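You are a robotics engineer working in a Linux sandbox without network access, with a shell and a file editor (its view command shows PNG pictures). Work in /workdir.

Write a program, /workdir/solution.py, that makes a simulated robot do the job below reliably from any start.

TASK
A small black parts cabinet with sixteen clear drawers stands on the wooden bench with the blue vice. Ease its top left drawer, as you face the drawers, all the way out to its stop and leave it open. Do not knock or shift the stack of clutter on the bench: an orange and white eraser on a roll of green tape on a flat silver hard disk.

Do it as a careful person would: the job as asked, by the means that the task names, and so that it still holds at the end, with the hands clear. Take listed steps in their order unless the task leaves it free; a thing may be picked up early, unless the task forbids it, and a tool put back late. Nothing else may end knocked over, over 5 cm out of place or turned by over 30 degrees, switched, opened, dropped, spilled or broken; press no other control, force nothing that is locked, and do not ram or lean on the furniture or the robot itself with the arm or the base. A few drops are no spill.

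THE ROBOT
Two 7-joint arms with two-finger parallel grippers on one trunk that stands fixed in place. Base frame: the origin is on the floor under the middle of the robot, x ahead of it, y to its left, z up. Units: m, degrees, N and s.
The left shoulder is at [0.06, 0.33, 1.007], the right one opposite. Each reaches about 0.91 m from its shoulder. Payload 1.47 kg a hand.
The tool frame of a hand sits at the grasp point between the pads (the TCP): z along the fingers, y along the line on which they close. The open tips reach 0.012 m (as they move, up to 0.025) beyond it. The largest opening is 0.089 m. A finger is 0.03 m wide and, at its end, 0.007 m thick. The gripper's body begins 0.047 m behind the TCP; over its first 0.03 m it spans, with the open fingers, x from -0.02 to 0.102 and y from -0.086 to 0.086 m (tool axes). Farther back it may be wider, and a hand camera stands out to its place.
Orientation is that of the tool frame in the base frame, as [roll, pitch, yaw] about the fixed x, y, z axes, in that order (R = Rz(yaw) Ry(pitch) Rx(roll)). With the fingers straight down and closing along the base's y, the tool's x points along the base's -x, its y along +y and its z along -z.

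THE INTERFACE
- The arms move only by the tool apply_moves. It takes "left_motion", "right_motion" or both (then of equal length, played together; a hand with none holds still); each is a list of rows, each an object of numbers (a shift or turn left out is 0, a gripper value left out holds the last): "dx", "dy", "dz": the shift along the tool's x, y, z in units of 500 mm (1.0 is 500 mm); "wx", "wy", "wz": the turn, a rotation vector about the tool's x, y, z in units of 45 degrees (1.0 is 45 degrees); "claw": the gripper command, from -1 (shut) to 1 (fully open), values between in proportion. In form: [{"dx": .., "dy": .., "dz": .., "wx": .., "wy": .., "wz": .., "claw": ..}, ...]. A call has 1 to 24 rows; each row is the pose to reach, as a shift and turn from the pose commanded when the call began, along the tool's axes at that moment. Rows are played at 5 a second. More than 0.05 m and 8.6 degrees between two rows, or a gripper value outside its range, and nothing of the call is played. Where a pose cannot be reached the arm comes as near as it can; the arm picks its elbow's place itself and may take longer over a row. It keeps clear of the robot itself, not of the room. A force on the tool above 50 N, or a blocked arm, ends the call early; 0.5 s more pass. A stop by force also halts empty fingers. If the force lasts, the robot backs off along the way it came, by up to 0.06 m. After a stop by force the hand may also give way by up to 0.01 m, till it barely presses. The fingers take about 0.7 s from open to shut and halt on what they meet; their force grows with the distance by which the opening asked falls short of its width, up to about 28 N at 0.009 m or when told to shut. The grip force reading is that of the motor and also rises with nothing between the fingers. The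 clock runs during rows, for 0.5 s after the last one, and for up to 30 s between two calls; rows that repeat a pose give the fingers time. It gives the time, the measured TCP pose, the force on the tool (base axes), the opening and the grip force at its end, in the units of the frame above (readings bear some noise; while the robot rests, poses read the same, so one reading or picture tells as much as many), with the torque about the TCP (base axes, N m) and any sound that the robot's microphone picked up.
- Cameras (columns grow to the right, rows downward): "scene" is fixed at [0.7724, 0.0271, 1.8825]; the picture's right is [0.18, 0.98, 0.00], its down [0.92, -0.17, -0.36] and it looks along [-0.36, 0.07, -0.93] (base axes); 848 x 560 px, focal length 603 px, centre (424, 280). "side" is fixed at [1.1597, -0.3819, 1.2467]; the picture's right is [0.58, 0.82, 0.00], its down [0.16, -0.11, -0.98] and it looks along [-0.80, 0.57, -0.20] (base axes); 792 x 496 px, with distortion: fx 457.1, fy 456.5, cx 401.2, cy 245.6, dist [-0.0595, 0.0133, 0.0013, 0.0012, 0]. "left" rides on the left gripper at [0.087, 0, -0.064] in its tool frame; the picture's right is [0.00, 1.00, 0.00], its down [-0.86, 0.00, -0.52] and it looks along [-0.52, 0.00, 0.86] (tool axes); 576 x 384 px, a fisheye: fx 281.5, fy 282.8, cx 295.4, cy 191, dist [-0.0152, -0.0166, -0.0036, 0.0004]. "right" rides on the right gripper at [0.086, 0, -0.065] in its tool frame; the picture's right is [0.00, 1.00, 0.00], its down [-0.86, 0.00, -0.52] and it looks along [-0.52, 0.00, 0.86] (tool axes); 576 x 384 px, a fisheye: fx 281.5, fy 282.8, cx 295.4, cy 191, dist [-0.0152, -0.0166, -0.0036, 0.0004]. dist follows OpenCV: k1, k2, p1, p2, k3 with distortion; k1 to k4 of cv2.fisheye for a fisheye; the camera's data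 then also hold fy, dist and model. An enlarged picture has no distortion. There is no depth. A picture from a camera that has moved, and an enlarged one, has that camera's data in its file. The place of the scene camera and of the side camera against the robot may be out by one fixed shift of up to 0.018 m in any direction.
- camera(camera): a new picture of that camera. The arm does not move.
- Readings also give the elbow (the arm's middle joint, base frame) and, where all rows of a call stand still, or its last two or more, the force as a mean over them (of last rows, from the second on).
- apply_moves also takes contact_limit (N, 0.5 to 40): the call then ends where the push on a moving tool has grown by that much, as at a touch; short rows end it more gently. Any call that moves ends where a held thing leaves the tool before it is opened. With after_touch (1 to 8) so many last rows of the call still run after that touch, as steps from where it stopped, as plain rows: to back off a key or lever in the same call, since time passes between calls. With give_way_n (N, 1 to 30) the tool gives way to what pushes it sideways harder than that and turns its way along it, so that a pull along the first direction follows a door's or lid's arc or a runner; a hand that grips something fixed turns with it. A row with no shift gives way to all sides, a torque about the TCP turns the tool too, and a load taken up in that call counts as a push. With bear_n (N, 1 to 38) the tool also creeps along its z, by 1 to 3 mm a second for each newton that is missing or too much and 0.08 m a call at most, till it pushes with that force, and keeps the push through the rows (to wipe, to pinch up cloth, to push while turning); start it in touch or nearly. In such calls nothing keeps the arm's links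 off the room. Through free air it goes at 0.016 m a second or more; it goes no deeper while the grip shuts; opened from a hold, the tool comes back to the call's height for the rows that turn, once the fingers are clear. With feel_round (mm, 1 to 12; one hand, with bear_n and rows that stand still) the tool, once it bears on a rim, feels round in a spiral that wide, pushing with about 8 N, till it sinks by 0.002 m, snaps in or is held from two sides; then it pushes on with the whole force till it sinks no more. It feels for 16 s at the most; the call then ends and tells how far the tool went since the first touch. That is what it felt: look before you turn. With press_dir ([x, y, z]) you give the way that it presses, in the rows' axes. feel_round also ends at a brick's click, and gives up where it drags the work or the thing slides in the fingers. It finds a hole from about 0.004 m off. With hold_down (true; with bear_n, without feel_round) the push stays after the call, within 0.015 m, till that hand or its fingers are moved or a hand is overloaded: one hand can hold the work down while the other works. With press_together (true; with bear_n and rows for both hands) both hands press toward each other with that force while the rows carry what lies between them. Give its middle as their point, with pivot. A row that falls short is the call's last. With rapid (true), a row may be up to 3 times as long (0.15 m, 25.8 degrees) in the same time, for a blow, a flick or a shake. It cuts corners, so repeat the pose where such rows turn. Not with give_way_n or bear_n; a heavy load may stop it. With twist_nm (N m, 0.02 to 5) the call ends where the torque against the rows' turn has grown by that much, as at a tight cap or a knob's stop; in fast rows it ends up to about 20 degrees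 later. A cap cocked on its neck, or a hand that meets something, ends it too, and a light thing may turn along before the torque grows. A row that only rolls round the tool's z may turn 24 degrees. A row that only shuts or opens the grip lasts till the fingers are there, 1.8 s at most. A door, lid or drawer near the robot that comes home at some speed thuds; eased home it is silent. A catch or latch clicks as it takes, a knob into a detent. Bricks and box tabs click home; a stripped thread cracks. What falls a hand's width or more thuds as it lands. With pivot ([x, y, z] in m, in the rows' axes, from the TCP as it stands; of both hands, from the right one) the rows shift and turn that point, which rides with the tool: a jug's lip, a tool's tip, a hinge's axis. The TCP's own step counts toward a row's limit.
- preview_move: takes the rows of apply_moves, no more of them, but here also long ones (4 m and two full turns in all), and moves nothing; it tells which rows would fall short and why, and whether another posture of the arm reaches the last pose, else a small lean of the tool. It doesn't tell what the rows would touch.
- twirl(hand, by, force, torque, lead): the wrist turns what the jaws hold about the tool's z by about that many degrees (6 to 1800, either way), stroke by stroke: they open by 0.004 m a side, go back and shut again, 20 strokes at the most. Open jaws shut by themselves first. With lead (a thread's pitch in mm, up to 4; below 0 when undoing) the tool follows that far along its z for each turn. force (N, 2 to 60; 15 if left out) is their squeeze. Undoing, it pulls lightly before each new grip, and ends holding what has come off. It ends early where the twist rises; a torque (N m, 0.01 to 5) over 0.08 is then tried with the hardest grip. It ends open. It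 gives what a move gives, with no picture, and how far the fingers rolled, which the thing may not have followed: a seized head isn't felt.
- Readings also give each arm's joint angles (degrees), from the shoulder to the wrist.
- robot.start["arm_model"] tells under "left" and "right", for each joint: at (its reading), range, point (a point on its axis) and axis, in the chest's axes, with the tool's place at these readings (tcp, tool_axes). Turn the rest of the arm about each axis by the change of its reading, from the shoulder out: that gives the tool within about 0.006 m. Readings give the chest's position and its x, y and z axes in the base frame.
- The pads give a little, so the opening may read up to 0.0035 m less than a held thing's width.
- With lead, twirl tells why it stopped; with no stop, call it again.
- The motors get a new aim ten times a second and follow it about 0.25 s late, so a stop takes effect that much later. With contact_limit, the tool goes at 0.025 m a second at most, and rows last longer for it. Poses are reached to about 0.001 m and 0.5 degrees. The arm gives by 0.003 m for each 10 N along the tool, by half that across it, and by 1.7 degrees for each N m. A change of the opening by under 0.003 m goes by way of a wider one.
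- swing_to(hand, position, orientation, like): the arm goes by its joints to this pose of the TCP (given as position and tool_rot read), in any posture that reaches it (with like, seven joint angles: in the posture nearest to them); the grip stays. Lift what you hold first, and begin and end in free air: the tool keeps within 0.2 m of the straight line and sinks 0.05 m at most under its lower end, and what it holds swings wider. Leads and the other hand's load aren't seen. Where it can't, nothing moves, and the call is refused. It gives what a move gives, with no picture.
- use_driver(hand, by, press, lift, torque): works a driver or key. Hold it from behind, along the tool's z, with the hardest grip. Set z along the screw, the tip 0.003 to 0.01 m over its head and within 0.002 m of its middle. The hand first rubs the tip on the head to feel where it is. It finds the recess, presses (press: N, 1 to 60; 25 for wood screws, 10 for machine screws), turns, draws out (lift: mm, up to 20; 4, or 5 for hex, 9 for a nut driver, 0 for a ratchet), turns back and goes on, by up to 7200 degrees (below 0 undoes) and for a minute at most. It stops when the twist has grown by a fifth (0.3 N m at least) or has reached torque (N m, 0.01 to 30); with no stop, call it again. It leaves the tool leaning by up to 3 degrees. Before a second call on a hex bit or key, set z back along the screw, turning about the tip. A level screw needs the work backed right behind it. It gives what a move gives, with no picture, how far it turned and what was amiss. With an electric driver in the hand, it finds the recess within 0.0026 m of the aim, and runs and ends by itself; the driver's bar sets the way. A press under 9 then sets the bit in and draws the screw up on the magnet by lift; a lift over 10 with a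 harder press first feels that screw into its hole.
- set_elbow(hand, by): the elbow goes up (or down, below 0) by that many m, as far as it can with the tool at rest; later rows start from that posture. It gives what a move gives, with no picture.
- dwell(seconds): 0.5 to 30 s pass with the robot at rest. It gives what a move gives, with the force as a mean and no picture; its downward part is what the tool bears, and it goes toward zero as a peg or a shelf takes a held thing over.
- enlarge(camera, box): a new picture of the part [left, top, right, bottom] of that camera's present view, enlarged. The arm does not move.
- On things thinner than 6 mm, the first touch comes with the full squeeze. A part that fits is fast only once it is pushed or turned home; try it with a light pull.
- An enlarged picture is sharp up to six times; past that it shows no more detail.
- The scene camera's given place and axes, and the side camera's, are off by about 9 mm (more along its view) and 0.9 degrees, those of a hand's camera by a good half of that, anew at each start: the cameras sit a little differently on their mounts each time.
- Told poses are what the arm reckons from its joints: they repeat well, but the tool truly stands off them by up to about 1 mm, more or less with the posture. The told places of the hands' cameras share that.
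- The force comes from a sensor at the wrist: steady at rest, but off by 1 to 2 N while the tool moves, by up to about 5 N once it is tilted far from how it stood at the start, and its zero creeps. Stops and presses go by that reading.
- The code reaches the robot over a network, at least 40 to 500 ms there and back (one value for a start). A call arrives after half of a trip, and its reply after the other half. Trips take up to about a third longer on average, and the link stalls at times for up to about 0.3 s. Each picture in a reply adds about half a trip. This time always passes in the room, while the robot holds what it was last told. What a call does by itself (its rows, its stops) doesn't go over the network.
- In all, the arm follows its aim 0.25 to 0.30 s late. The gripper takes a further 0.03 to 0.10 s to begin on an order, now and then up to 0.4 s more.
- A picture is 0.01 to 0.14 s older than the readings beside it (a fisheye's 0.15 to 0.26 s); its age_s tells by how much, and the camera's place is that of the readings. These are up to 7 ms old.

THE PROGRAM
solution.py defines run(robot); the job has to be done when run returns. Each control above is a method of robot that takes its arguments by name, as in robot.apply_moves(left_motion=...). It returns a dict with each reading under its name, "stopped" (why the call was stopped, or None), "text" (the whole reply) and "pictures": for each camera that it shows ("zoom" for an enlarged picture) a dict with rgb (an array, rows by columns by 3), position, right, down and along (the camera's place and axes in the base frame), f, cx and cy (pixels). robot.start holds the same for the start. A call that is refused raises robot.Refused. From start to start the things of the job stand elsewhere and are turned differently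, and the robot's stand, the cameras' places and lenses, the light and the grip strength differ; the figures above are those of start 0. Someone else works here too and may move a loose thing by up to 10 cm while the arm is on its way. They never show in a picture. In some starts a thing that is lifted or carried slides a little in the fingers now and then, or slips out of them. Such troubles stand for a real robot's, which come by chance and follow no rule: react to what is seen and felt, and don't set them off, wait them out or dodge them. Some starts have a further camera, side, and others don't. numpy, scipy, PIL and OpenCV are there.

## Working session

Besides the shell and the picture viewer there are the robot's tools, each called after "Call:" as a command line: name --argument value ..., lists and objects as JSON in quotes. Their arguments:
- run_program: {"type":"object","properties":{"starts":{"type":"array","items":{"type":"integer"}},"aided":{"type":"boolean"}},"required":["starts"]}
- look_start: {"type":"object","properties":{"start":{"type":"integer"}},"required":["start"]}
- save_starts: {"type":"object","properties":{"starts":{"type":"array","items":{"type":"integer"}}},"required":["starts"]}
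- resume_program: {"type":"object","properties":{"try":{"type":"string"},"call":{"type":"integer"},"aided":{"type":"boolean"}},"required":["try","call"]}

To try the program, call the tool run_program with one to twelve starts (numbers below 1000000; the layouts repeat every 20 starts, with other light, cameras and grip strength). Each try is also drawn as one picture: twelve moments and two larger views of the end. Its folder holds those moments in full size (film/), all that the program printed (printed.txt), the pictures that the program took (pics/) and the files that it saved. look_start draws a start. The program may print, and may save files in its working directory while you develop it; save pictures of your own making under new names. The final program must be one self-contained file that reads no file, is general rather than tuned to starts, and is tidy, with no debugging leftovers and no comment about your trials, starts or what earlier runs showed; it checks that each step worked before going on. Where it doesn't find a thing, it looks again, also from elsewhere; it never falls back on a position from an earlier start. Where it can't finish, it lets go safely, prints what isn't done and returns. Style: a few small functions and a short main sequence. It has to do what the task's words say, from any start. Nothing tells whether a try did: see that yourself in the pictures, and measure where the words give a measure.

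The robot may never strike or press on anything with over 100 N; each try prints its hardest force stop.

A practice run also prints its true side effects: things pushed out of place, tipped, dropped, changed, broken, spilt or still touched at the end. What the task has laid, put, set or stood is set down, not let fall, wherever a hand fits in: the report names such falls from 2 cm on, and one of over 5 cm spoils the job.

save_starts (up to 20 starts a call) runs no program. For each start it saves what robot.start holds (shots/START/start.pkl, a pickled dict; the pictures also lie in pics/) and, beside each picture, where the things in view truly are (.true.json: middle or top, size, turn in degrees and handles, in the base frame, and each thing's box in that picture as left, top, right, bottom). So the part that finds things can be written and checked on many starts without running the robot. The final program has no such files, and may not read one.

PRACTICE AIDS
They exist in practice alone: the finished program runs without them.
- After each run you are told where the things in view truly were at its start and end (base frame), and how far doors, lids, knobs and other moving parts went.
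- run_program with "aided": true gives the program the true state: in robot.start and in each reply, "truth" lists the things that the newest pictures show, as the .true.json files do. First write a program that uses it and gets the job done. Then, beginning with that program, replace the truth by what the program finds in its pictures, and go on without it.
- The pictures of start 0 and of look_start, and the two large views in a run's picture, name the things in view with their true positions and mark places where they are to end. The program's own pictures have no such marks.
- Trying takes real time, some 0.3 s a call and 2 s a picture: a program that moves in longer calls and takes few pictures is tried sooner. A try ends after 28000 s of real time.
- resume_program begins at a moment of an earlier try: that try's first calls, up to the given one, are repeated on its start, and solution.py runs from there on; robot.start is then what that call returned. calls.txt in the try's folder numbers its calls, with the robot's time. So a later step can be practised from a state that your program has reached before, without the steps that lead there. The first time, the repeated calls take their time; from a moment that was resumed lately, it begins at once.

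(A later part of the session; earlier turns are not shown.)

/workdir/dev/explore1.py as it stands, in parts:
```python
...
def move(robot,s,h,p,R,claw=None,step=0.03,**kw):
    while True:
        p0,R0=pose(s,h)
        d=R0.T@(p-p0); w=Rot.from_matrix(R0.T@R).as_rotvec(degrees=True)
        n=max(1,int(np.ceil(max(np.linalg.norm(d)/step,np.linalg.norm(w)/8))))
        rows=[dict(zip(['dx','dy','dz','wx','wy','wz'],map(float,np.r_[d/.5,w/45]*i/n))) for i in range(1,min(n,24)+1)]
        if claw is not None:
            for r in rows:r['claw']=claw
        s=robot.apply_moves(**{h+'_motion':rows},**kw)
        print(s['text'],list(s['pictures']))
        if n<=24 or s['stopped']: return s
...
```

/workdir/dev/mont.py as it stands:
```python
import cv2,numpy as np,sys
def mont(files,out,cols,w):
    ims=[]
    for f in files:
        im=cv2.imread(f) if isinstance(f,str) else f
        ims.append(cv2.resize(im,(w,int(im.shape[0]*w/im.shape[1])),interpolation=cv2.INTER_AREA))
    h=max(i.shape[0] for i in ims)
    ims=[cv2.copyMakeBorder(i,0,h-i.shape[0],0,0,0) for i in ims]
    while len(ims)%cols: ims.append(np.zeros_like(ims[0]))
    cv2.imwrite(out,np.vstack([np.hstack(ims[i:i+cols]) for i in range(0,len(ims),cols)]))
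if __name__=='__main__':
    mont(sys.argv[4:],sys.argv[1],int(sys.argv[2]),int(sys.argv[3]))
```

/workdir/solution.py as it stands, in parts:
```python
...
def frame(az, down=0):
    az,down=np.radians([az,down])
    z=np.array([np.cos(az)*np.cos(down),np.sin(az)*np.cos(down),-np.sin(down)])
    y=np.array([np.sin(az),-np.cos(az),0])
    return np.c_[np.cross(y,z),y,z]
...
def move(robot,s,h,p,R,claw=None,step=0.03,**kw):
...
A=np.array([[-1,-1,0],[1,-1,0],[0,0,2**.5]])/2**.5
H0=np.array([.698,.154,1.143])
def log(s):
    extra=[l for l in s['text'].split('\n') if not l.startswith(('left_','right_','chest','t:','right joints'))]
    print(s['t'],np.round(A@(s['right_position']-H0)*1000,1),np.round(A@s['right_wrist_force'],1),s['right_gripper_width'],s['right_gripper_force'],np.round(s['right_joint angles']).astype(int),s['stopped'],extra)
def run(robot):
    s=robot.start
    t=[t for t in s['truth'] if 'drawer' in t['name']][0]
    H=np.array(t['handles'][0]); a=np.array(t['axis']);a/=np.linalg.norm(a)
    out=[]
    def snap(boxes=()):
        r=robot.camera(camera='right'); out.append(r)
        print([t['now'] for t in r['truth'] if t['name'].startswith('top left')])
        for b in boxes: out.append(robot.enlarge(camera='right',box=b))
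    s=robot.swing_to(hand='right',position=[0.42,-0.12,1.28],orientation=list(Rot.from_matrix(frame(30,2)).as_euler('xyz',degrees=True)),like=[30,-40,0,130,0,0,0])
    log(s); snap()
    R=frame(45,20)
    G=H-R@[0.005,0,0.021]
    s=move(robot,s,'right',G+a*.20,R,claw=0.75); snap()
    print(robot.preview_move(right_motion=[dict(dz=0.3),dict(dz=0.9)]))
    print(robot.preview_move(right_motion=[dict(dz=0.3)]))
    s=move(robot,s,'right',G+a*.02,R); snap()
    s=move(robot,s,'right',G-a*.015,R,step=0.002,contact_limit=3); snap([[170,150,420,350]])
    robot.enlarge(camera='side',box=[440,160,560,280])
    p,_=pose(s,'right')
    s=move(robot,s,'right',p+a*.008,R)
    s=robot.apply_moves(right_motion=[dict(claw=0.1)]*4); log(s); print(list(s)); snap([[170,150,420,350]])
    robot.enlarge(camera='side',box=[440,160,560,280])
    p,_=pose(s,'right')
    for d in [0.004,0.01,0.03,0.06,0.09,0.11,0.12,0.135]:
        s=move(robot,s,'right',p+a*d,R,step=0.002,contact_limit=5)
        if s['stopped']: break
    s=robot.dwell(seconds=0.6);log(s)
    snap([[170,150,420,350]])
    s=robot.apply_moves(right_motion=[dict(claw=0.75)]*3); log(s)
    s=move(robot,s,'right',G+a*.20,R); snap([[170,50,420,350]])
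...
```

```bash
cd /workdir; cut -c1-420 runs/003_start0/printed.txt | head -8; python3 dev/mont.py dev/m.png 4 450 $(ls runs/003_start0/pics/*.png | grep -v 000_ | sed -n '1,2p;5,6p;8,9p;11,14p')
```

```text
3.5 [390.2  -2.8 137.1] [0.3 0.4 0.3] 0.0888 0.1 [ 49 -45   2 147  65 -23 -62] None []
[0.0]
5.8 [220.7  -0.9   3.4] [ 0.5 -0.2  0.3] 0.078 0.1 [102 -22 -58 134  29 -15 -46] None []
[0.0]
{'stopped': None, 'text': 'right hand would fall short: row 2 (row 2: the arm is stretched; short by 0.192 m and 0.0 degrees; no clear posture reaches the last pose from here)', 'right hand would fall short': 'row 2 (row 2: the arm is stretched; short by 0.192 m and 0.0 degrees; no clear posture reaches the last pose from here)', 'truth': [{'name': 'top left parts cabinet drawer', 'centre': [0.756, 0.212, 1.128], 'ha
{'stopped': None, 'text': 'every row is in reach', 'every row is in reach': '', 'truth': [{'name': 'top left parts cabinet drawer', 'centre': [0.756, 0.212, 1.128], 'handles': [[0.698, 0.154, 1.143]], 'moves': 'slides', 'axis': [-0.71, -0.71, 0.0], 'now': 0.0, 'shut_open': [0.0, 0.125]}, {'name': 'laptop hard disk', 'centre': [0.747, -0.031, 0.883], 'size': [0.1, 0.07, 0.007], 'yaw': 45.0, 'tilt': 0, 'foot_top_z': [0
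9.4 [42.1  0.6  1.6] [-0.  -0.1  0.5] 0.078 0.1 [ 54  45 -56  61 -85 -42 114] None []
[0.0]
```

View /workdir/dev/m.png

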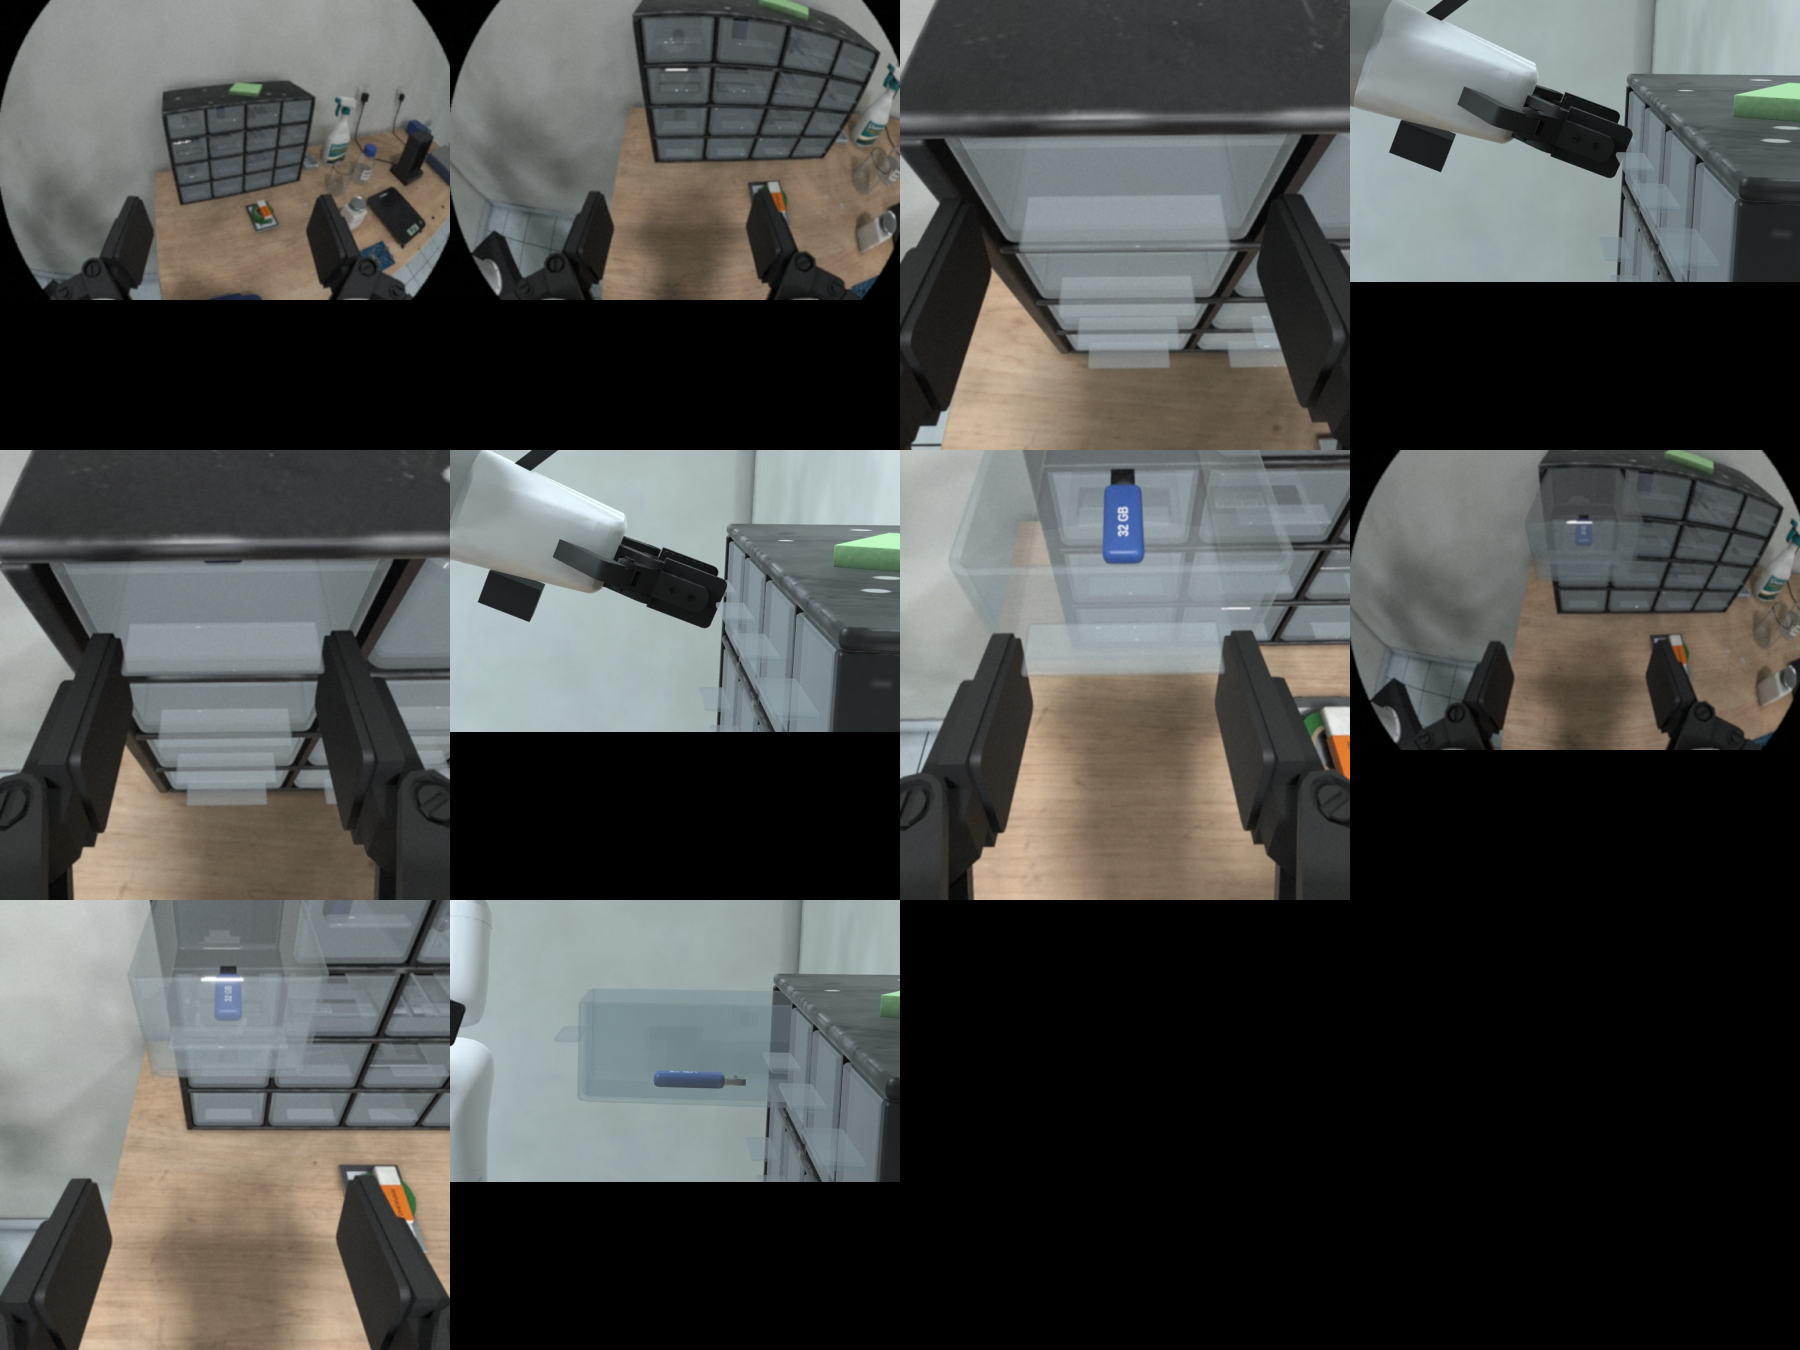

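View /workdir/runs/003_start0/film.png

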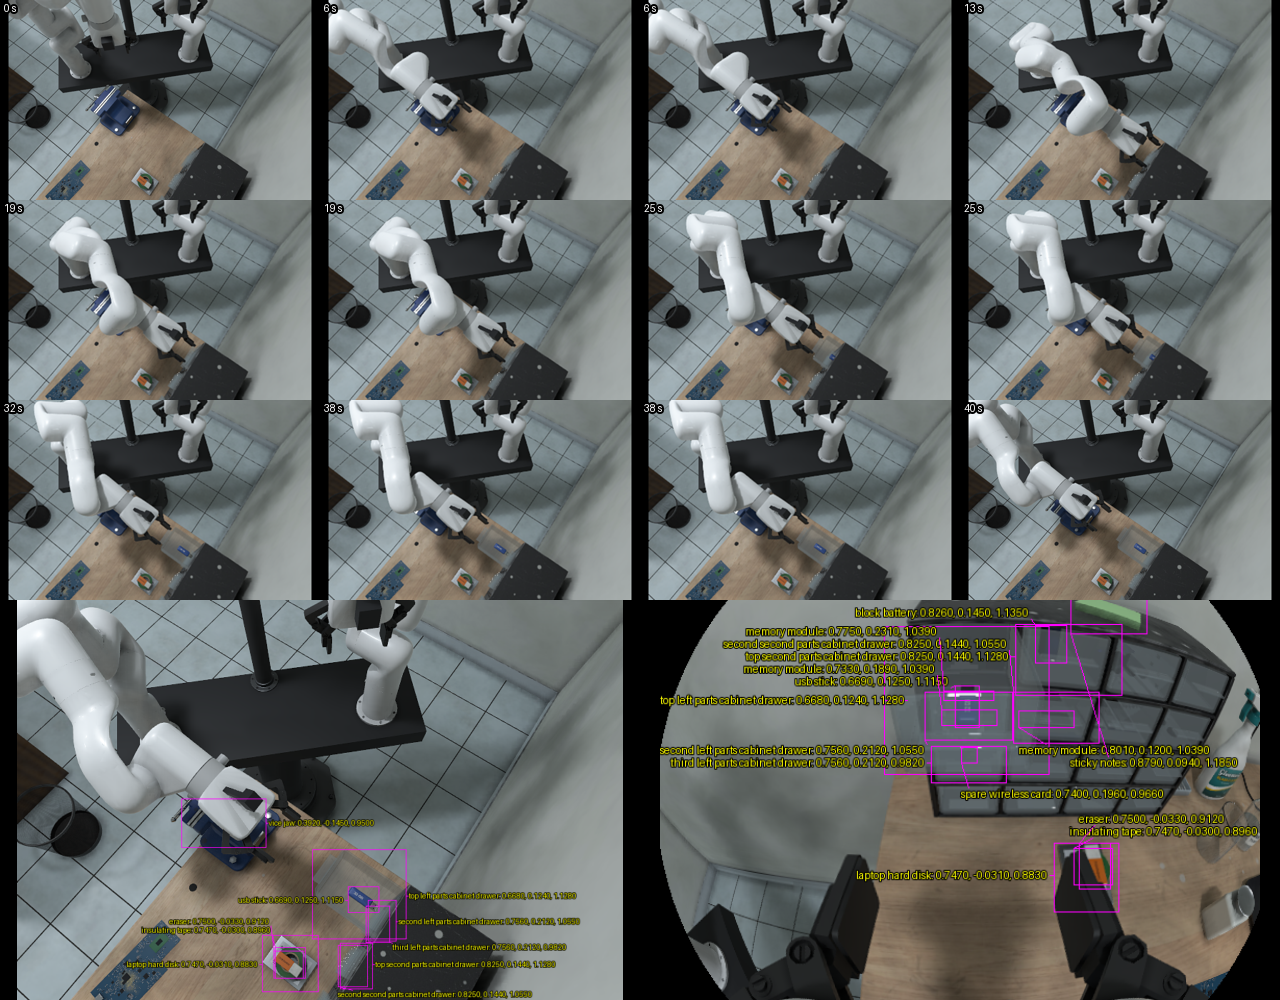

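```bash
cd /workdir; cat > dev/vis.py <<'E'
import cv2, numpy as np
from scipy.optimize import least_squares
from scipy.spatial.transform import Rotation
UP=np.array([0,0,1.]); GRID=4

def face_axes(heading):
    c, s = np.cos(np.radians(heading)), np.sin(np.radians(heading))
    return np.array([[s, -c, 0], [0, 0, -1], [c, s, 0]])

def camera_axes(picture):
    return np.array([picture["right"], picture["down"], picture["along"]])

def lens(picture):
    K = np.array([[picture["f"], 0, picture["cx"]], [0, picture.get("fy", picture["f"]), picture["cy"]], [0, 0, 1]])
    return (cv2.fisheye if picture.get("model") == "fisheye" else cv2), K, np.array(picture.get("dist", [0.0] * 4), float)

def pixel_rays(picture, pixels):
    model, K, dist = lens(picture)
    flat = model.undistortPoints(np.array(pixels, float).reshape(-1, 1, 2), K, dist)[:, 0]
    return np.c_[flat, np.ones(len(flat))] @ camera_axes(picture)

def light_panes(picture):
    grey = cv2.GaussianBlur(picture["rgb"].astype(np.float32).mean(axis=2), (0, 0), 0.6)
    grey = cv2.resize(grey, None, fx=2, fy=2, interpolation=cv2.INTER_CUBIC)
    panes = []
    for level in np.geomspace(12, 200, 40):
        outlines, tree = cv2.findContours((grey > level).astype(np.uint8), cv2.RETR_CCOMP, cv2.CHAIN_APPROX_SIMPLE)
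        for i, outline in enumerate(outlines):
            area = cv2.contourArea(outline)
            if tree[0, i, 3] >= 0 or not 300 < area < grey.size / 16: continue
            hull = cv2.convexHull(outline)
            corners = cv2.approxPolyDP(hull, 0.04 * cv2.arcLength(hull, True), True)
            if len(corners) != 4 or min(area,cv2.contourArea(corners)*1.08) < 0.88 * cv2.contourArea(hull): continue
            middle = tuple(corners[:, 0].mean(axis=0))
            if all(cv2.pointPolygonTest(p, middle, False) < 0 for p in panes):
                panes.append(hull)
    return [pane[:, 0] / 2 - 0.25 for pane in panes]

def flatten(rays, heading):
    local = rays @ face_axes(heading).T
    return local[:, :2] / np.maximum(local[:, 2:], 1e-3)

def centroid(outline):
    m = cv2.moments(outline.astype(np.float32))
    return np.array([m["m10"], m["m01"]]) / m["m00"]

def match_grid(picture):
    panes = [pixel_rays(picture, p) for p in light_panes(picture)]
    if len(panes) < 12: return None
    middles = np.array([pixel_rays(picture,centroid(p))[0] for p in light_panes(picture)])
    a, b = np.triu_indices(len(panes), 1)
    best = (0,)
    ahead = np.degrees(np.arctan2(picture["along"][1], picture["along"][0]))
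    for heading in ahead + np.arange(-80, 81, 2):
        spots = flatten(middles, heading)
        first = np.minimum(spots[a], spots[b]); pitch = np.abs(spots[a] - spots[b]) / (GRID - 1) + 1e-9
        place = (spots - first[:, None]) / pitch[:, None]
        cells = place.round().clip(0, GRID - 1)
        fit = np.maximum(1 - (np.linalg.norm(place - cells, axis=2) / 0.2) ** 2, 0)
        k = fit.sum(axis=1).argmax()
        if fit[k].sum() > best[0]:
            best = fit[k].sum(), heading, cells[k], np.flatnonzero(fit[k])
    score, heading, cells, used = best
    if len(np.unique(cells[used], axis=0)) < 13: return None
    rays = np.array([[*centroid(flatten(panes[i], heading)), 1] for i in used]) @ face_axes(heading)
    return dict(position=np.array(picture["position"]), axes=camera_axes(picture), heading=heading, cells=cells[used], rays=rays/np.linalg.norm(rays,axis=1)[:,None],score=score)

def fit_cabinet(views,verbose=False):
    def misses(x):
        origin, heading, pitch, shift, turn = x[:3], x[3], x[4:6], x[6:9], x[9:]
        out = []
        for v in views:
            points = origin + (v["cells"] * pitch) @ face_axes(heading)[:2]
            seen = points - v["position"] - shift @ v["axes"]
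            seen /= np.linalg.norm(seen, axis=1)[:, None]
            out.append((seen - Rotation.from_rotvec(turn @ v["axes"]).apply(v["rays"])).ravel() / 0.003)
        return np.concatenate(out + [shift / 0.004, turn / 0.007])
    v = views[0]
    guess = np.r_[v["position"] + 0.5 * v["rays"][v["cells"].sum(axis=1).argmin()], v["heading"], 0.08, 0.08, np.zeros(6)]
    r = least_squares(misses, guess, loss="soft_l1", x_scale="jac")
    return r.x, np.sqrt(np.mean(r.fun ** 2))

def draw(p):
    im=cv2.resize(p['rgb'][...,::-1],None,fx=2,fy=2)
    for q in light_panes(p): cv2.polylines(im,[np.int32(q*2+.5)],True,(0,255,0),1)
    return im
def report(x,rms):
    e=face_axes(45)@(x[:3]-[.698,.154,1.143])*1000
    return f"right/down/in {np.round(e,1)} head {x[3]:.2f} pitch {np.round(x[4:6]*1000,1)} shift {np.round(x[6:9]*1000,1)} turn {np.round(np.degrees(x[9:]),2)} rms {rms:.2f}"
E
cat > dev/t1.py <<'E'
import sys,pickle,time; sys.path.insert(0,'dev')
from vis import *; from mont import mont
ims=[];V=[]
for r in ['002','003']:
    for o in pickle.load(open(f'runs/{r}_start0/out.pkl','rb')):
        if 'right' in o['pictures']:
            p=o['pictures']['right']; t=time.time(); m=match_grid(p)
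            print(r,len(light_panes(p)),m and (len(m['cells']),m['heading'],m['score']),time.time()-t)
            ims.append(draw(p))
            if m: V.append(m)
print(report(*fit_cabinet(V)))
mont([ims[i] for i in (0,1,2,6,7,-1)],'dev/m.png',3,640)
E
python3 dev/t1.py
```

```text
002 21 None 0.18926072120666504
002 14 (13, np.float64(45.13749064265961), np.float64(12.678705475963334)) 0.14474749565124512
002 11 None 0.09698319435119629
002 7 None 0.09168028831481934
002 8 None 0.11232399940490723
002 10 None 0.11605072021484375
003 18 None 0.1764848232269287
003 18 None 0.18444252014160156
003 8 None 0.10892128944396973
003 6 None 0.09507417678833008
003 5 None 0.10527896881103516
003 14 None 0.1439192295074463
003 12 None 0.1502523422241211
right/down/in [ -3.9 -19.9 -68.4] head 44.90 pitch [72.3 54.6] shift [-0. -0.  0.] turn [ 0.   -0.24  0.62] rms 0.35
```

View /workdir/dev/m.png

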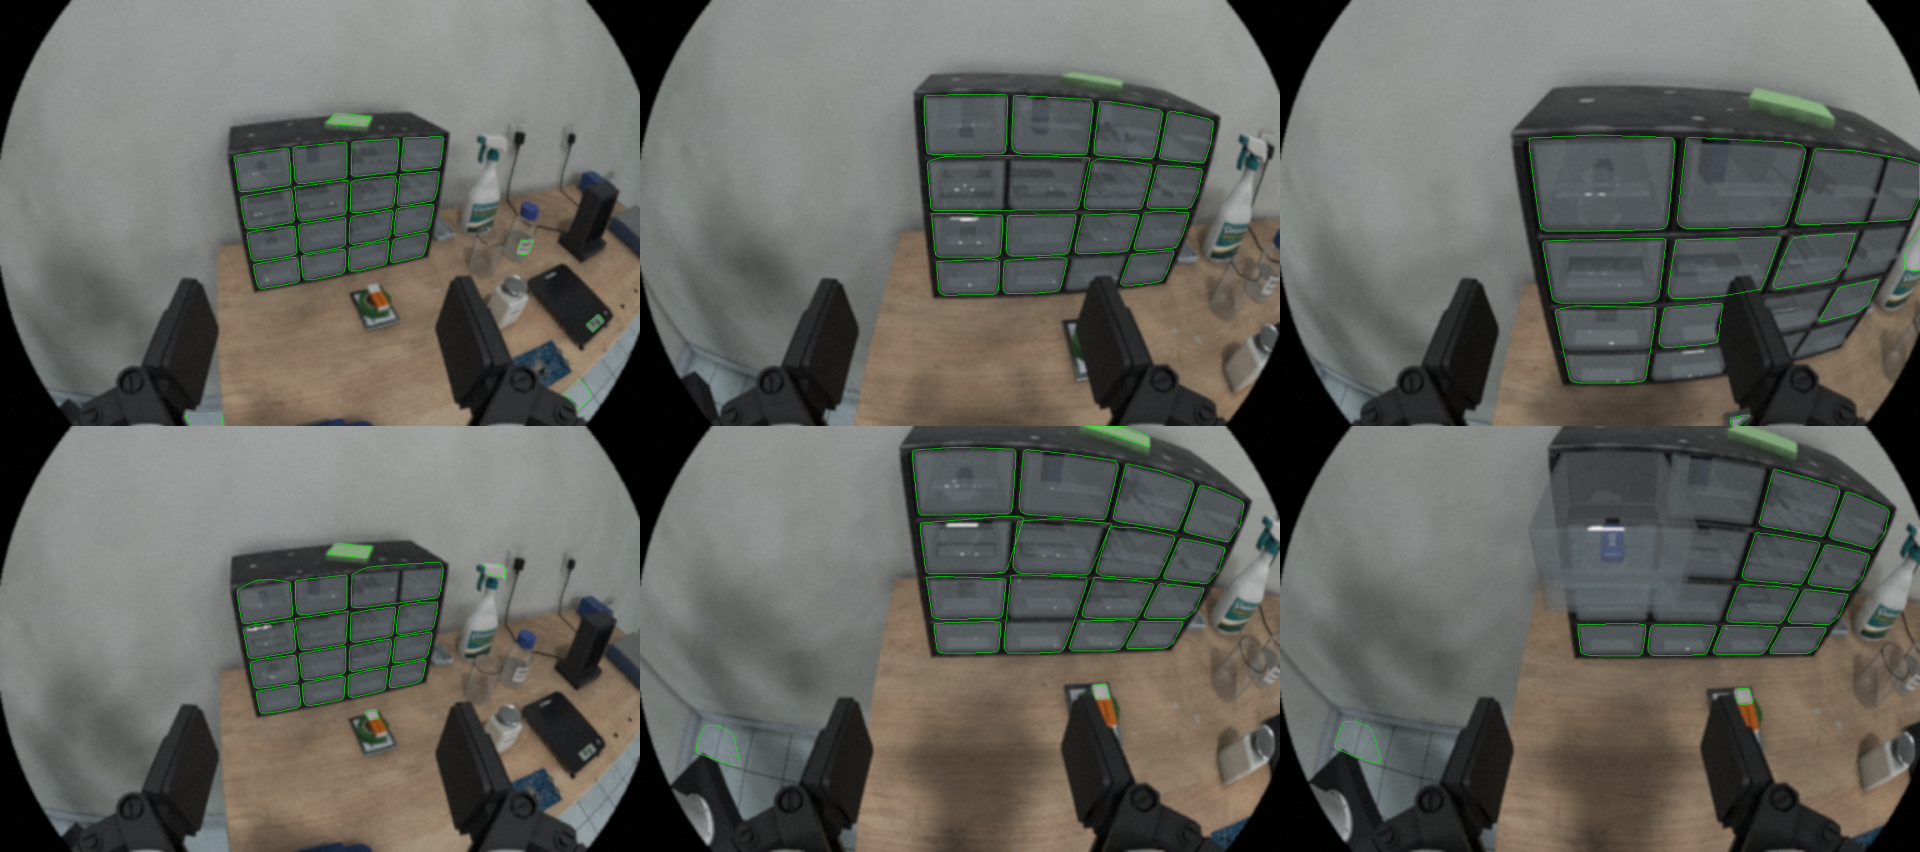

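```bash
cd /workdir; cp solution.py dev/explore2.py; python3 - <<'E'
src=open('dev/explore2.py').read()
head=src[:src.index('def run(robot)')].replace("s['stopped'],extra","[e[:110] for e in extra]")
open('solution.py','w').write(head+'''
def run(robot):
    s=robot.start
    H=H0; a=A[0]; r=A[1]; U=A[2]
    out=[]
    def snap(boxes=()):
        r=robot.camera(camera='right'); out.append(r)
        for b in boxes: out.append(robot.enlarge(camera='right',box=b))
    def sv(h): return np.array([.06+.42*np.cos(np.radians(h)),-.33+.42*np.sin(np.radians(h)),1.28])
    s=robot.swing_to(hand='right',position=list(sv(35)),orientation=list(Rot.from_matrix(frame(35,5)).as_euler('xyz',degrees=True)),like=[35,-40,0,130,-140,10,140])
    log(s); snap()
    s=move(robot,s,'right',sv(15),frame(40,5)); snap()
    s=move(robot,s,'right',H+a*.24+r*.15+U*.02,frame(45,8)@Rot.from_euler('z',-40,degrees=True).as_matrix()); snap()
    s=move(robot,s,'right',H+a*.24+r*.15+U*.0,frame(45,8)); snap()
    s=move(robot,s,'right',H+a*.24,frame(25,8)); snap()
    R=frame(45,5)
    s=move(robot,s,'right',H+a*.24,R); snap()
    s=move(robot,s,'right',H+a*.035,R,claw=0.7)
    s=move(robot,s,'right',H-a*.0,R,step=0.002,contact_limit=3)
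    s=robot.dwell(seconds=0.5);log(s)
    s=move(robot,s,'right',H+a*.10,R)
    pickle.dump(out,open('out.pkl','wb'))
''')
E
```

```text
(no output)
```

Call:
run_program --starts '[1]' --aided true

```text
start 1: the program ran to its end; ended at 28 s after 16 calls; force stops 0; side effects: cabinet drawer13 was not taken as far as it goes; picture: runs/004_start1/film.png
truly, at the start (base frame, m): top left parts cabinet drawer middle [0.756, 0.212, 1.128], slid to 0.0 (shut 0.0, open 0.125); laptop hard disk middle [0.564, 0.016, 0.883], turned 45.0 degrees; insulating tape middle [0.563, 0.017, 0.896], turned 45.0 degrees; eraser middle [0.566, 0.013, 0.912], turned 45.0 degrees; vice jaw middle [0.392, -0.145, 0.95], slid to -0.0 (shut 0.0, open 0.08); vice screw bar middle [0.339, -0.198, 0.926], turned to -0.0 degrees (shut 0.0, open 200.0)
truly, at the end (base frame, m): top left parts cabinet drawer middle [0.756, 0.212, 1.128], slid to -0.0 (shut 0.0, open 0.125); laptop hard disk middle [0.564, 0.016, 0.883], turned 45.0 degrees; insulating tape middle [0.563, 0.017, 0.896], turned 45.0 degrees; eraser middle [0.566, 0.013, 0.912], turned 45.0 degrees; memory module middle [0.733, 0.189, 1.039], turned 133.0 degrees; usb stick middle [0.757, 0.213, 1.115], turned 45.0 degrees; second left parts cabinet drawer middle [0.756, 0.212, 1.055], slid to 0.0 (shut 0.0, open 0.125); memory module middle [0.801, 0.12, 1.039], turned 134.0 degrees; top second parts cabinet drawer middle [0.825, 0.144, 1.128], slid to 0.0 (shut 0.0, open 0.125); block battery middle [0.826, 0.145, 1.135], turned 49.0 degrees; second second parts cabinet drawer middle [0.825, 0.144, 1.055], slid to 0.0 (shut 0.0, open 0.125); spare wireless card middle [0.74, 0.196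, 0.966], turned 135.0 degrees; third left parts cabinet drawer middle [0.756, 0.212, 0.982], slid to 0.0 (shut 0.0, open 0.125); aa battery middle [0.873, 0.091, 1.118], turned 45.0 degrees; sticky notes middle [0.879, 0.094, 1.185], turned -75.0 degrees; aa battery middle [0.884, 0.08, 1.118], turned 45.0 degrees
truly, parts that move: top left parts cabinet drawer slides from 0 (shut) to 125 (open) mm: 0 at the start, 0 to 0 on the way, -0 at the end; vice jaw slides from 0 (shut) to 80 (open) mm: -0 at the start, -0 to -0 on the way, -0 at the end; vice screw bar turns from 0 (shut) to 200 (open) degrees: -0 at the start, -0 to -0 on the way, -0 at the end; top third parts cabinet drawer slides from 0 (shut) to 125 (open) mm: 0 at the start, 0 to 0 on the way, 0 at the end; top second parts cabinet drawer slides from 0 (shut) to 125 (open) mm: 0 at the start, 0 to 0 on the way, 0 at the end; second left parts cabinet drawer slides from 0 (shut) to 125 (open) mm: 0 at the start, 0 to 0 on the way, 0 at the end; second second parts cabinet drawer slides from 0 (shut) to 125 (open) mm: 0 at the start, 0 to 0 on the way, 0 at the end; third left parts cabinet drawer slides from 0 (shut) to 125 (open) mm: 0 at the start, 0 to 0 on the way, 0 at the end
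6.0 [379.8 -35.7 136.5] [0.5 0.1 0.1] 0.0888 0.0 [  32  -42   -9  131 -129  -11  123] []
8.4 [429.1 100.5 137.3] [0.1 0.3 0. ] 0.0888 0.1 [  58  -46  -46  120 -145  -22  114] []
11.3 [240.1 150.2  19.6] [ 0.1 -0.4  0.2] 0.0888 0.1 [ 116  -49  -88  102 -153   -9   62] []
13.6 [240.9 150.    0.4] [-0.1  0.5 -0.2] 0.0888 0.1 [ 115  -55  -88  109 -134   -4   77] []
16.1 [ 2.405e+02 -1.000e-01 -5.000e-01] [-0.1  0.1  0.2] 0.0888 0.0 [ 115  -52  -65  136 -137   50   99] []
18.1 [ 2.396e+02  4.000e-01 -2.000e-01] [0.1 0.1 0.1] 0.0888 0.0 [ 116  -62  -73  129 -147   22   91] []
20.9 [34.5 -0.4  1.8] [0.3 0.3 0.4] 0.0759 0.1 [ 161  -65  -95   83 -142   17   79] []
24.7 [ 9.8  0.9 -1.5] [1.  0.6 0.1] 0.0759 0.1 [ 167  -66  -98   75 -140   15   77] ['stopped in row 15 (right hand): the force on the tool changed by as much as was asked; the commanded pose now ']
26.0 [ 9.9  0.4 -0.3] [ 0.   0.1 -0.1] 0.0759 0.0 [ 167  -66  -98   75 -140   16   77] []
27.8 [ 1.001e+02 -1.000e-01 -9.000e-01] [0.2 0.2 0.3] 0.0759 0.1 [ 146  -63  -88  100 -148   21   86] []
```

```bash
cd /workdir; cat > dev/kin.py <<'E'
import numpy as np,pickle
from scipy.spatial.transform import Rotation as Rot
from scipy.optimize import least_squares
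M=pickle.load(open('/workdir/shots/0/start.pkl','rb'))['arm_model']
def frame(az, down=0):
    az,down=np.radians([az,down])
    z=np.array([np.cos(az)*np.cos(down),np.sin(az)*np.cos(down),-np.sin(down)])
    y=np.array([np.sin(az),-np.cos(az),0])
    return np.c_[np.cross(y,z),y,z]
def fk(h,q):
    m=M[h];R=np.eye(3);t=np.zeros(3);P=[]
    for a,p,q0,qq in zip(m['axis'],m['point'],m['at'],q):
        P.append(R@p+t); r=Rot.from_rotvec(np.radians(qq-q0)*np.array(a)).as_matrix()
        t=t+R@(p-r@p);R=R@r
    o=np.array([0,0,1.007])
    return R@m['tcp']+t+o,R@np.array(m['tool_axes']).T,np.array(P)+o
def ik(h,p,R,like):
    def f(q):
        a,b,_=fk(h,q); return np.r_[(a-p)*1000,Rot.from_matrix(b@R.T).as_rotvec()*300,(q-like)*0.01]
    rg=np.array(M[h]['range']).T
    r=least_squares(f,np.array(like,float),bounds=rg); return r.x,np.linalg.norm(r.fun[:6])
if __name__=='__main__':
    H=np.array([.698,.154,1.143]);a=np.array([-1,-1,0])/2**.5;r=np.array([1,-1,0])/2**.5
    def sv(h): return np.array([.06+.42*np.cos(np.radians(h)),-.33+.42*np.sin(np.radians(h)),1.28])
    for like in ([35,-10,0,120,-150,25,150],[10,0,20,120,-140,25,130],[-20,30,55,110,-140,25,110]):
        print(like)
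        for n,p,R in [('svA',sv(35),frame(35,5)),('svB',sv(15),frame(35,5)),('mid',H+a*.24+r*.15,frame(45,5)),('mid2',H+a*.24+r*.15,frame(60,5)),('v25',H+a*.24,frame(25,5))]+[(d,H+a*d,frame(45,5)) for d in (.24,.2,.14,.06,.01)]:
            q,e=ik('right',p,R,like);P=fk('right',q)[2]
            print('  ',n,np.round(q).astype(int),round(e,1),P[3].round(2),P[5].round(2))
    for q in [[167,-66,-98,75,-140,15,77],[115,-55,-88,109,-134,-4,77],[116,-62,-73,129,-147,22,91]]:
        P=fk('right',q)[2];print(P[3].round(2),P[5].round(2))
    print('left')
    for d in (.24,.14,.01):
        q,e=ik('left',H+a*d,frame(45,5),[35,-10,0,120,120,60,-120]);P=fk('left',q)[2]
        print('  ',d,np.round(q).astype(int),round(e,1),P[3].round(2),P[5].round(2))
E
python3 dev/kin.py
```

```text
[35, -10, 0, 120, -150, 25, 150]
   svA [  34  -41   -5  126 -153  -11  150] 0.0 [-0.06 -0.42  1.26] [ 0.23 -0.26  1.37]
   svB [  55  -46  -38  121 -163  -18  137] 0.0 [-0.02 -0.5   1.24] [ 0.3  -0.4   1.36]
   mid [ 116  -56  -83  105 -175   -4  119] 0.0 [ 0.21 -0.52  1.18] [ 0.51 -0.34  1.2 ]
   mid2 [ 126  -65  -87   88 -175  -26  110] 0.0 [ 0.26 -0.51  1.13] [ 0.57 -0.37  1.19]
   v25 [  36  -14   -1  129 -152   22  155] 0.0 [ 0.04 -0.34  1.3 ] [ 0.32 -0.15  1.23]
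   0.24 [ 105  -37  -67  125 -175   13  141] 0.0 [ 0.15 -0.47  1.25] [ 0.39 -0.22  1.22]
   0.2 [ 118  -35  -77  117 -175   14  141] 0.0 [ 0.18 -0.44  1.25] [ 0.42 -0.19  1.22]
   0.14 [ -41   33   85  105 -175   13  142] 0.0 [ 0.22 -0.4   1.25] [ 0.46 -0.15  1.22]
   0.06 [ -13   37   62   84 -175    8  143] 0.0 [ 0.26 -0.33  1.23] [ 0.52 -0.09  1.23]
   0.01 [   4   43   47   65 -175    2  145] 0.0 [ 0.28 -0.28  1.2 ] [ 0.55 -0.05  1.23]
[10, 0, 20, 120, -140, 25, 130]
   svA [  33  -42   -7  128 -140  -11  135] 0.0 [-0.07 -0.42  1.26] [ 0.24 -0.27  1.36]
   svB [  51  -45  -40  123 -146  -19  119] 0.0 [-0.02 -0.49  1.24] [ 0.31 -0.41  1.34]
   mid [ -64   57   95  106 -165   -3  108] 0.0 [ 0.21 -0.53  1.17] [ 0.51 -0.35  1.19]
   mid2 [ -54   57   81   91 -141  -28   81] 0.0 [ 0.25 -0.5   1.16] [ 0.58 -0.37  1.15]
   v25 [  21  -15   13  128 -155   20  161] 0.0 [ 0.03 -0.33  1.3 ] [ 0.32 -0.14  1.24]
   0.24 [ 105  -37  -67  125 -175   13  141] 0.0 [ 0.15 -0.47  1.25] [ 0.39 -0.22  1.22]
   0.2 [ 118  -35  -77  117 -175   14  141] 0.0 [ 0.18 -0.44  1.25] [ 0.42 -0.19  1.22]
   0.14 [ -42   34   86  105 -173   13  139] 0.0 [ 0.22 -0.4   1.25] [ 0.46 -0.15  1.22]
   0.06 [ -14   37   62   84 -174    8  142] 0.0 [ 0.26 -0.33  1.23] [ 0.52 -0.09  1.22]
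   0.01 [   0   46   52   66 -165    2  130] 0.0 [ 0.29 -0.29  1.19] [ 0.56 -0.06  1.21]
[-20, 30, 55, 110, -140, 25, 110]
   svA [  33  -42   -8  130 -134  -11  128] 0.0 [-0.07 -0.42  1.26] [ 0.24 -0.28  1.35]
   svB [-18 -27  -2 131 -87 -55  76] 0.0 [-0.02 -0.3   1.29] [ 0.31 -0.42  1.28]
   mid [ -64   59   95  107 -156   -3   97] 0.0 [ 0.22 -0.53  1.16] [ 0.51 -0.35  1.17]
   mid2 [ -54   58   82   90 -146  -27   85] 0.0 [ 0.25 -0.5   1.16] [ 0.58 -0.37  1.16]
   v25 [   3  -16   30  127 -160   18  169] 0.0 [ 0.02 -0.31  1.3 ] [ 0.32 -0.13  1.24]
   0.24 [ -67   54  107  127 -154   18  105] 0.0 [ 0.2  -0.52  1.19] [ 0.41 -0.24  1.18]
   0.2 [ -58   50  101  119 -157   18  109] 0.0 [ 0.22 -0.49  1.2 ] [ 0.44 -0.21  1.19]
   0.14 [ -43   46   90  106 -159   16  114] 0.0 [ 0.25 -0.44  1.21] [ 0.48 -0.17  1.2 ]
   0.06 [ -21   48   74   86 -157   11  112] 0.0 [ 0.29 -0.36  1.19] [ 0.53 -0.11  1.19]
   0.01 [  -7   52   64   70 -149    6  104] 0.0 [ 0.31 -0.31  1.17] [ 0.57 -0.08  1.18]
[ 0.34 -0.34  1.12] [ 0.57 -0.08  1.15]
[ 0.21 -0.52  1.18] [ 0.51 -0.34  1.16]
[ 0.22 -0.53  1.16] [ 0.41 -0.24  1.17]
left
   0.24 [-115  -66  155   26  117  -95  -89] 32.2 [0.2  0.08 1.08] [ 0.38 -0.21  1.15]
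   0.14 [ 50  65   5  26  90 -94 -88] 18.7 [0.24 0.11 1.09] [ 0.46 -0.16  1.16]
   0.01 [ 38  65   4  26  90 -83 -89] 19.4 [0.28 0.15 1.09] [ 0.55 -0.07  1.16]
```

```bash
cd /workdir; cat > dev/kin2.py <<'E'
import sys; sys.path.insert(0,'dev')
from kin import *
H=np.array([.698,.154,1.143]);a=np.array([-1,-1,0])/2**.5;r=np.array([1,-1,0])/2**.5
def ikf(h,p,R,like,j):
    w=np.full(7,0.003); w[j]=1
    def f(q):
        a,b,_=fk(h,q); return np.r_[(a-p)*1000,Rot.from_matrix(b@R.T).as_rotvec()*300,(q-like)*w]
    r=least_squares(f,np.array(like,float)); return r.x,np.linalg.norm(r.fun[:6])
for j5 in (150,120,90,60,30,0,-45,-90,-120):
    print(j5)
    like=np.array([35,30,0,70,j5,0,-j5])
    for d in (.005,.07,.14,.24):
        q,e=ikf('right',H+a*d,frame(45,5),like,4);P=fk('right',q)[2];like=q
        print('  ',d,np.round(q).astype(int),round(e,1),P[3].round(2),P[5].round(2))
for d in (.24,.14,.01):
    q,e=ik('left',H+a*d,frame(45,5),[35,-10,0,120,-120,60,120]);P=fk('left',q)[2]
    print('  left',d,np.round(q).astype(int),round(e,1),P[3].round(2),P[5].round(2))
E
python3 dev/kin2.py
```

```text
150
   0.005 [  22   35   23   67  150    5 -163] 0.0 [ 0.24 -0.23  1.22] [ 0.51 -0.    1.24]
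   0.07 [  31   18    7   91  150   15 -154] 0.0 [ 0.18 -0.25  1.27] [ 0.46 -0.04  1.23]
   0.14 [  37    4   -2  109  150   21 -152] 0.0 [ 0.12 -0.29  1.3 ] [ 0.4  -0.09  1.23]
   0.24 [  54  -15  -21  128  150   20 -158] 0.0 [ 0.06 -0.36  1.3 ] [ 0.34 -0.17  1.23]
120
   0.005 [  51   33  -17   72  131   14 -124] 9.4 [ 0.2  -0.18  1.22] [0.48 0.02 1.22]
   0.07 [  86   29  -61   96  140   29 -119] 4.6 [ 0.12 -0.17  1.25] [ 0.43 -0.02  1.21]
   0.14 [ 113   30  -90  114  142   37 -118] 0.9 [ 0.05 -0.17  1.26] [ 0.38 -0.07  1.2 ]
   0.24 [ 181   17 -151  131  142   28 -139] 0.0 [ 0.02 -0.31  1.3 ] [ 0.32 -0.15  1.22]
90
   0.005 [   9   50   62   59   90  -16 -132] 31.9 [ 0.29 -0.24  1.18] [0.51 0.02 1.24]
   0.07 [  66   21  -35   91  129   20 -120] 25.2 [ 0.15 -0.21  1.26] [ 0.44 -0.03  1.23]
   0.14 [ 113   29  -89  113  141   36 -118] 5.3 [ 0.05 -0.18  1.26] [ 0.38 -0.07  1.21]
   0.24 [ 164   22 -136  132  140   32 -131] 0.0 [ 0.   -0.28  1.29] [ 0.32 -0.15  1.21]
60
   0.005 [   0   70   99   72   49  -36 -124] 9.4 [ 0.33 -0.28  1.11] [0.48 0.02 1.22]
   0.07 [ -12   78  109   96   40  -48 -119] 4.6 [ 0.35 -0.34  1.09] [ 0.43 -0.02  1.21]
   0.14 [ -21   83  115  114   38  -57 -118] 0.9 [ 0.35 -0.39  1.06] [ 0.38 -0.07  1.2 ]
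   0.24 [-45  69 114 138  38 -53 -93] 0.0 [ 0.28 -0.48  1.13] [ 0.3  -0.14  1.17]
30
   0.005 [ -1  55  74  83  30 -29 -80] 0.0 [ 0.31 -0.29  1.16] [0.47 0.03 1.15]
   0.07 [-17  58  89 102  30 -38 -85] 0.0 [ 0.31 -0.35  1.16] [ 0.42 -0.02  1.16]
   0.14 [-30  59  99 119  30 -44 -84] 0.0 [ 0.3  -0.41  1.16] [ 0.37 -0.07  1.16]
   0.24 [-51  57 111 141  30 -46 -76] 0.0 [ 0.25 -0.48  1.18] [ 0.3  -0.14  1.15]
0
   0.005 [  7  43  44  88   0 -26 -28] 0.0 [ 0.28 -0.27  1.2 ] [ 0.49 -0.    1.1 ]
   0.07 [ -8  35  56 106   0 -32 -29] 0.0 [ 0.26 -0.31  1.23] [ 0.44 -0.05  1.1 ]
   0.14 [-29  31  74 123   0 -37 -29] 0.0 [ 0.23 -0.36  1.25] [ 0.39 -0.1   1.1 ]
   0.24 [-64  31 104 144   0 -40 -31] 0.0 [ 0.17 -0.44  1.26] [ 0.32 -0.17  1.1 ]
-45
   0.005 [ 53  46 -44  75 -43 -39  66] 1.6 [ 0.23 -0.16  1.18] [ 0.57 -0.07  1.14]
   0.07 [ 67  39 -58  96 -38 -49  62] 2.2 [ 0.18 -0.16  1.22] [ 0.52 -0.12  1.13]
   0.14 [ 82  35 -74 114 -37 -57  59] 0.4 [ 0.14 -0.16  1.24] [ 0.47 -0.17  1.13]
   0.24 [113   8 -97 138 -37 -53  31] 0.0 [ 0.09 -0.28  1.3 ] [ 0.38 -0.22  1.1 ]
-90
   0.005 [ 17  45  16  59 -90 -16  75] 32.0 [ 0.29 -0.24  1.18] [ 0.6  -0.08  1.17]
   0.07 [ -27   67   91   91 -129   20   63] 25.2 [ 0.32 -0.41  1.12] [ 0.53 -0.13  1.16]
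   0.14 [ -39   86  106  113 -141   36   59] 5.3 [ 0.32 -0.47  1.04] [ 0.47 -0.17  1.13]
   0.24 [ -59   80  108  132 -141   32   70] 0.0 [ 0.25 -0.55  1.08] [ 0.4  -0.24  1.14]
-120
   0.005 [ -11   66   81   72 -131   14   68] 9.4 [ 0.34 -0.33  1.12] [ 0.57 -0.08  1.14]
   0.07 [ -27   79   99   96 -140   29   62] 4.6 [ 0.34 -0.41  1.07] [ 0.52 -0.12  1.13]
   0.14 [ -38   88  106  114 -143   37   59] 0.9 [ 0.32 -0.47  1.03] [ 0.47 -0.17  1.13]
   0.24 [ -61   73  107  131 -143   28   78] 0.0 [ 0.24 -0.55  1.11] [ 0.41 -0.24  1.15]
  left 0.24 [ 55  28  10  83 -83 107 113] 0.0 [0.16 0.18 1.24] [ 0.31 -0.14  1.19]
  left 0.14 [ 46  23   7  90 -85  96 114] 0.0 [0.17 0.21 1.26] [ 0.38 -0.07  1.19]
  left 0.01 [ 35  23   3  89 -89  81 112] 0.0 [0.19 0.23 1.25] [0.47 0.02 1.19]
```

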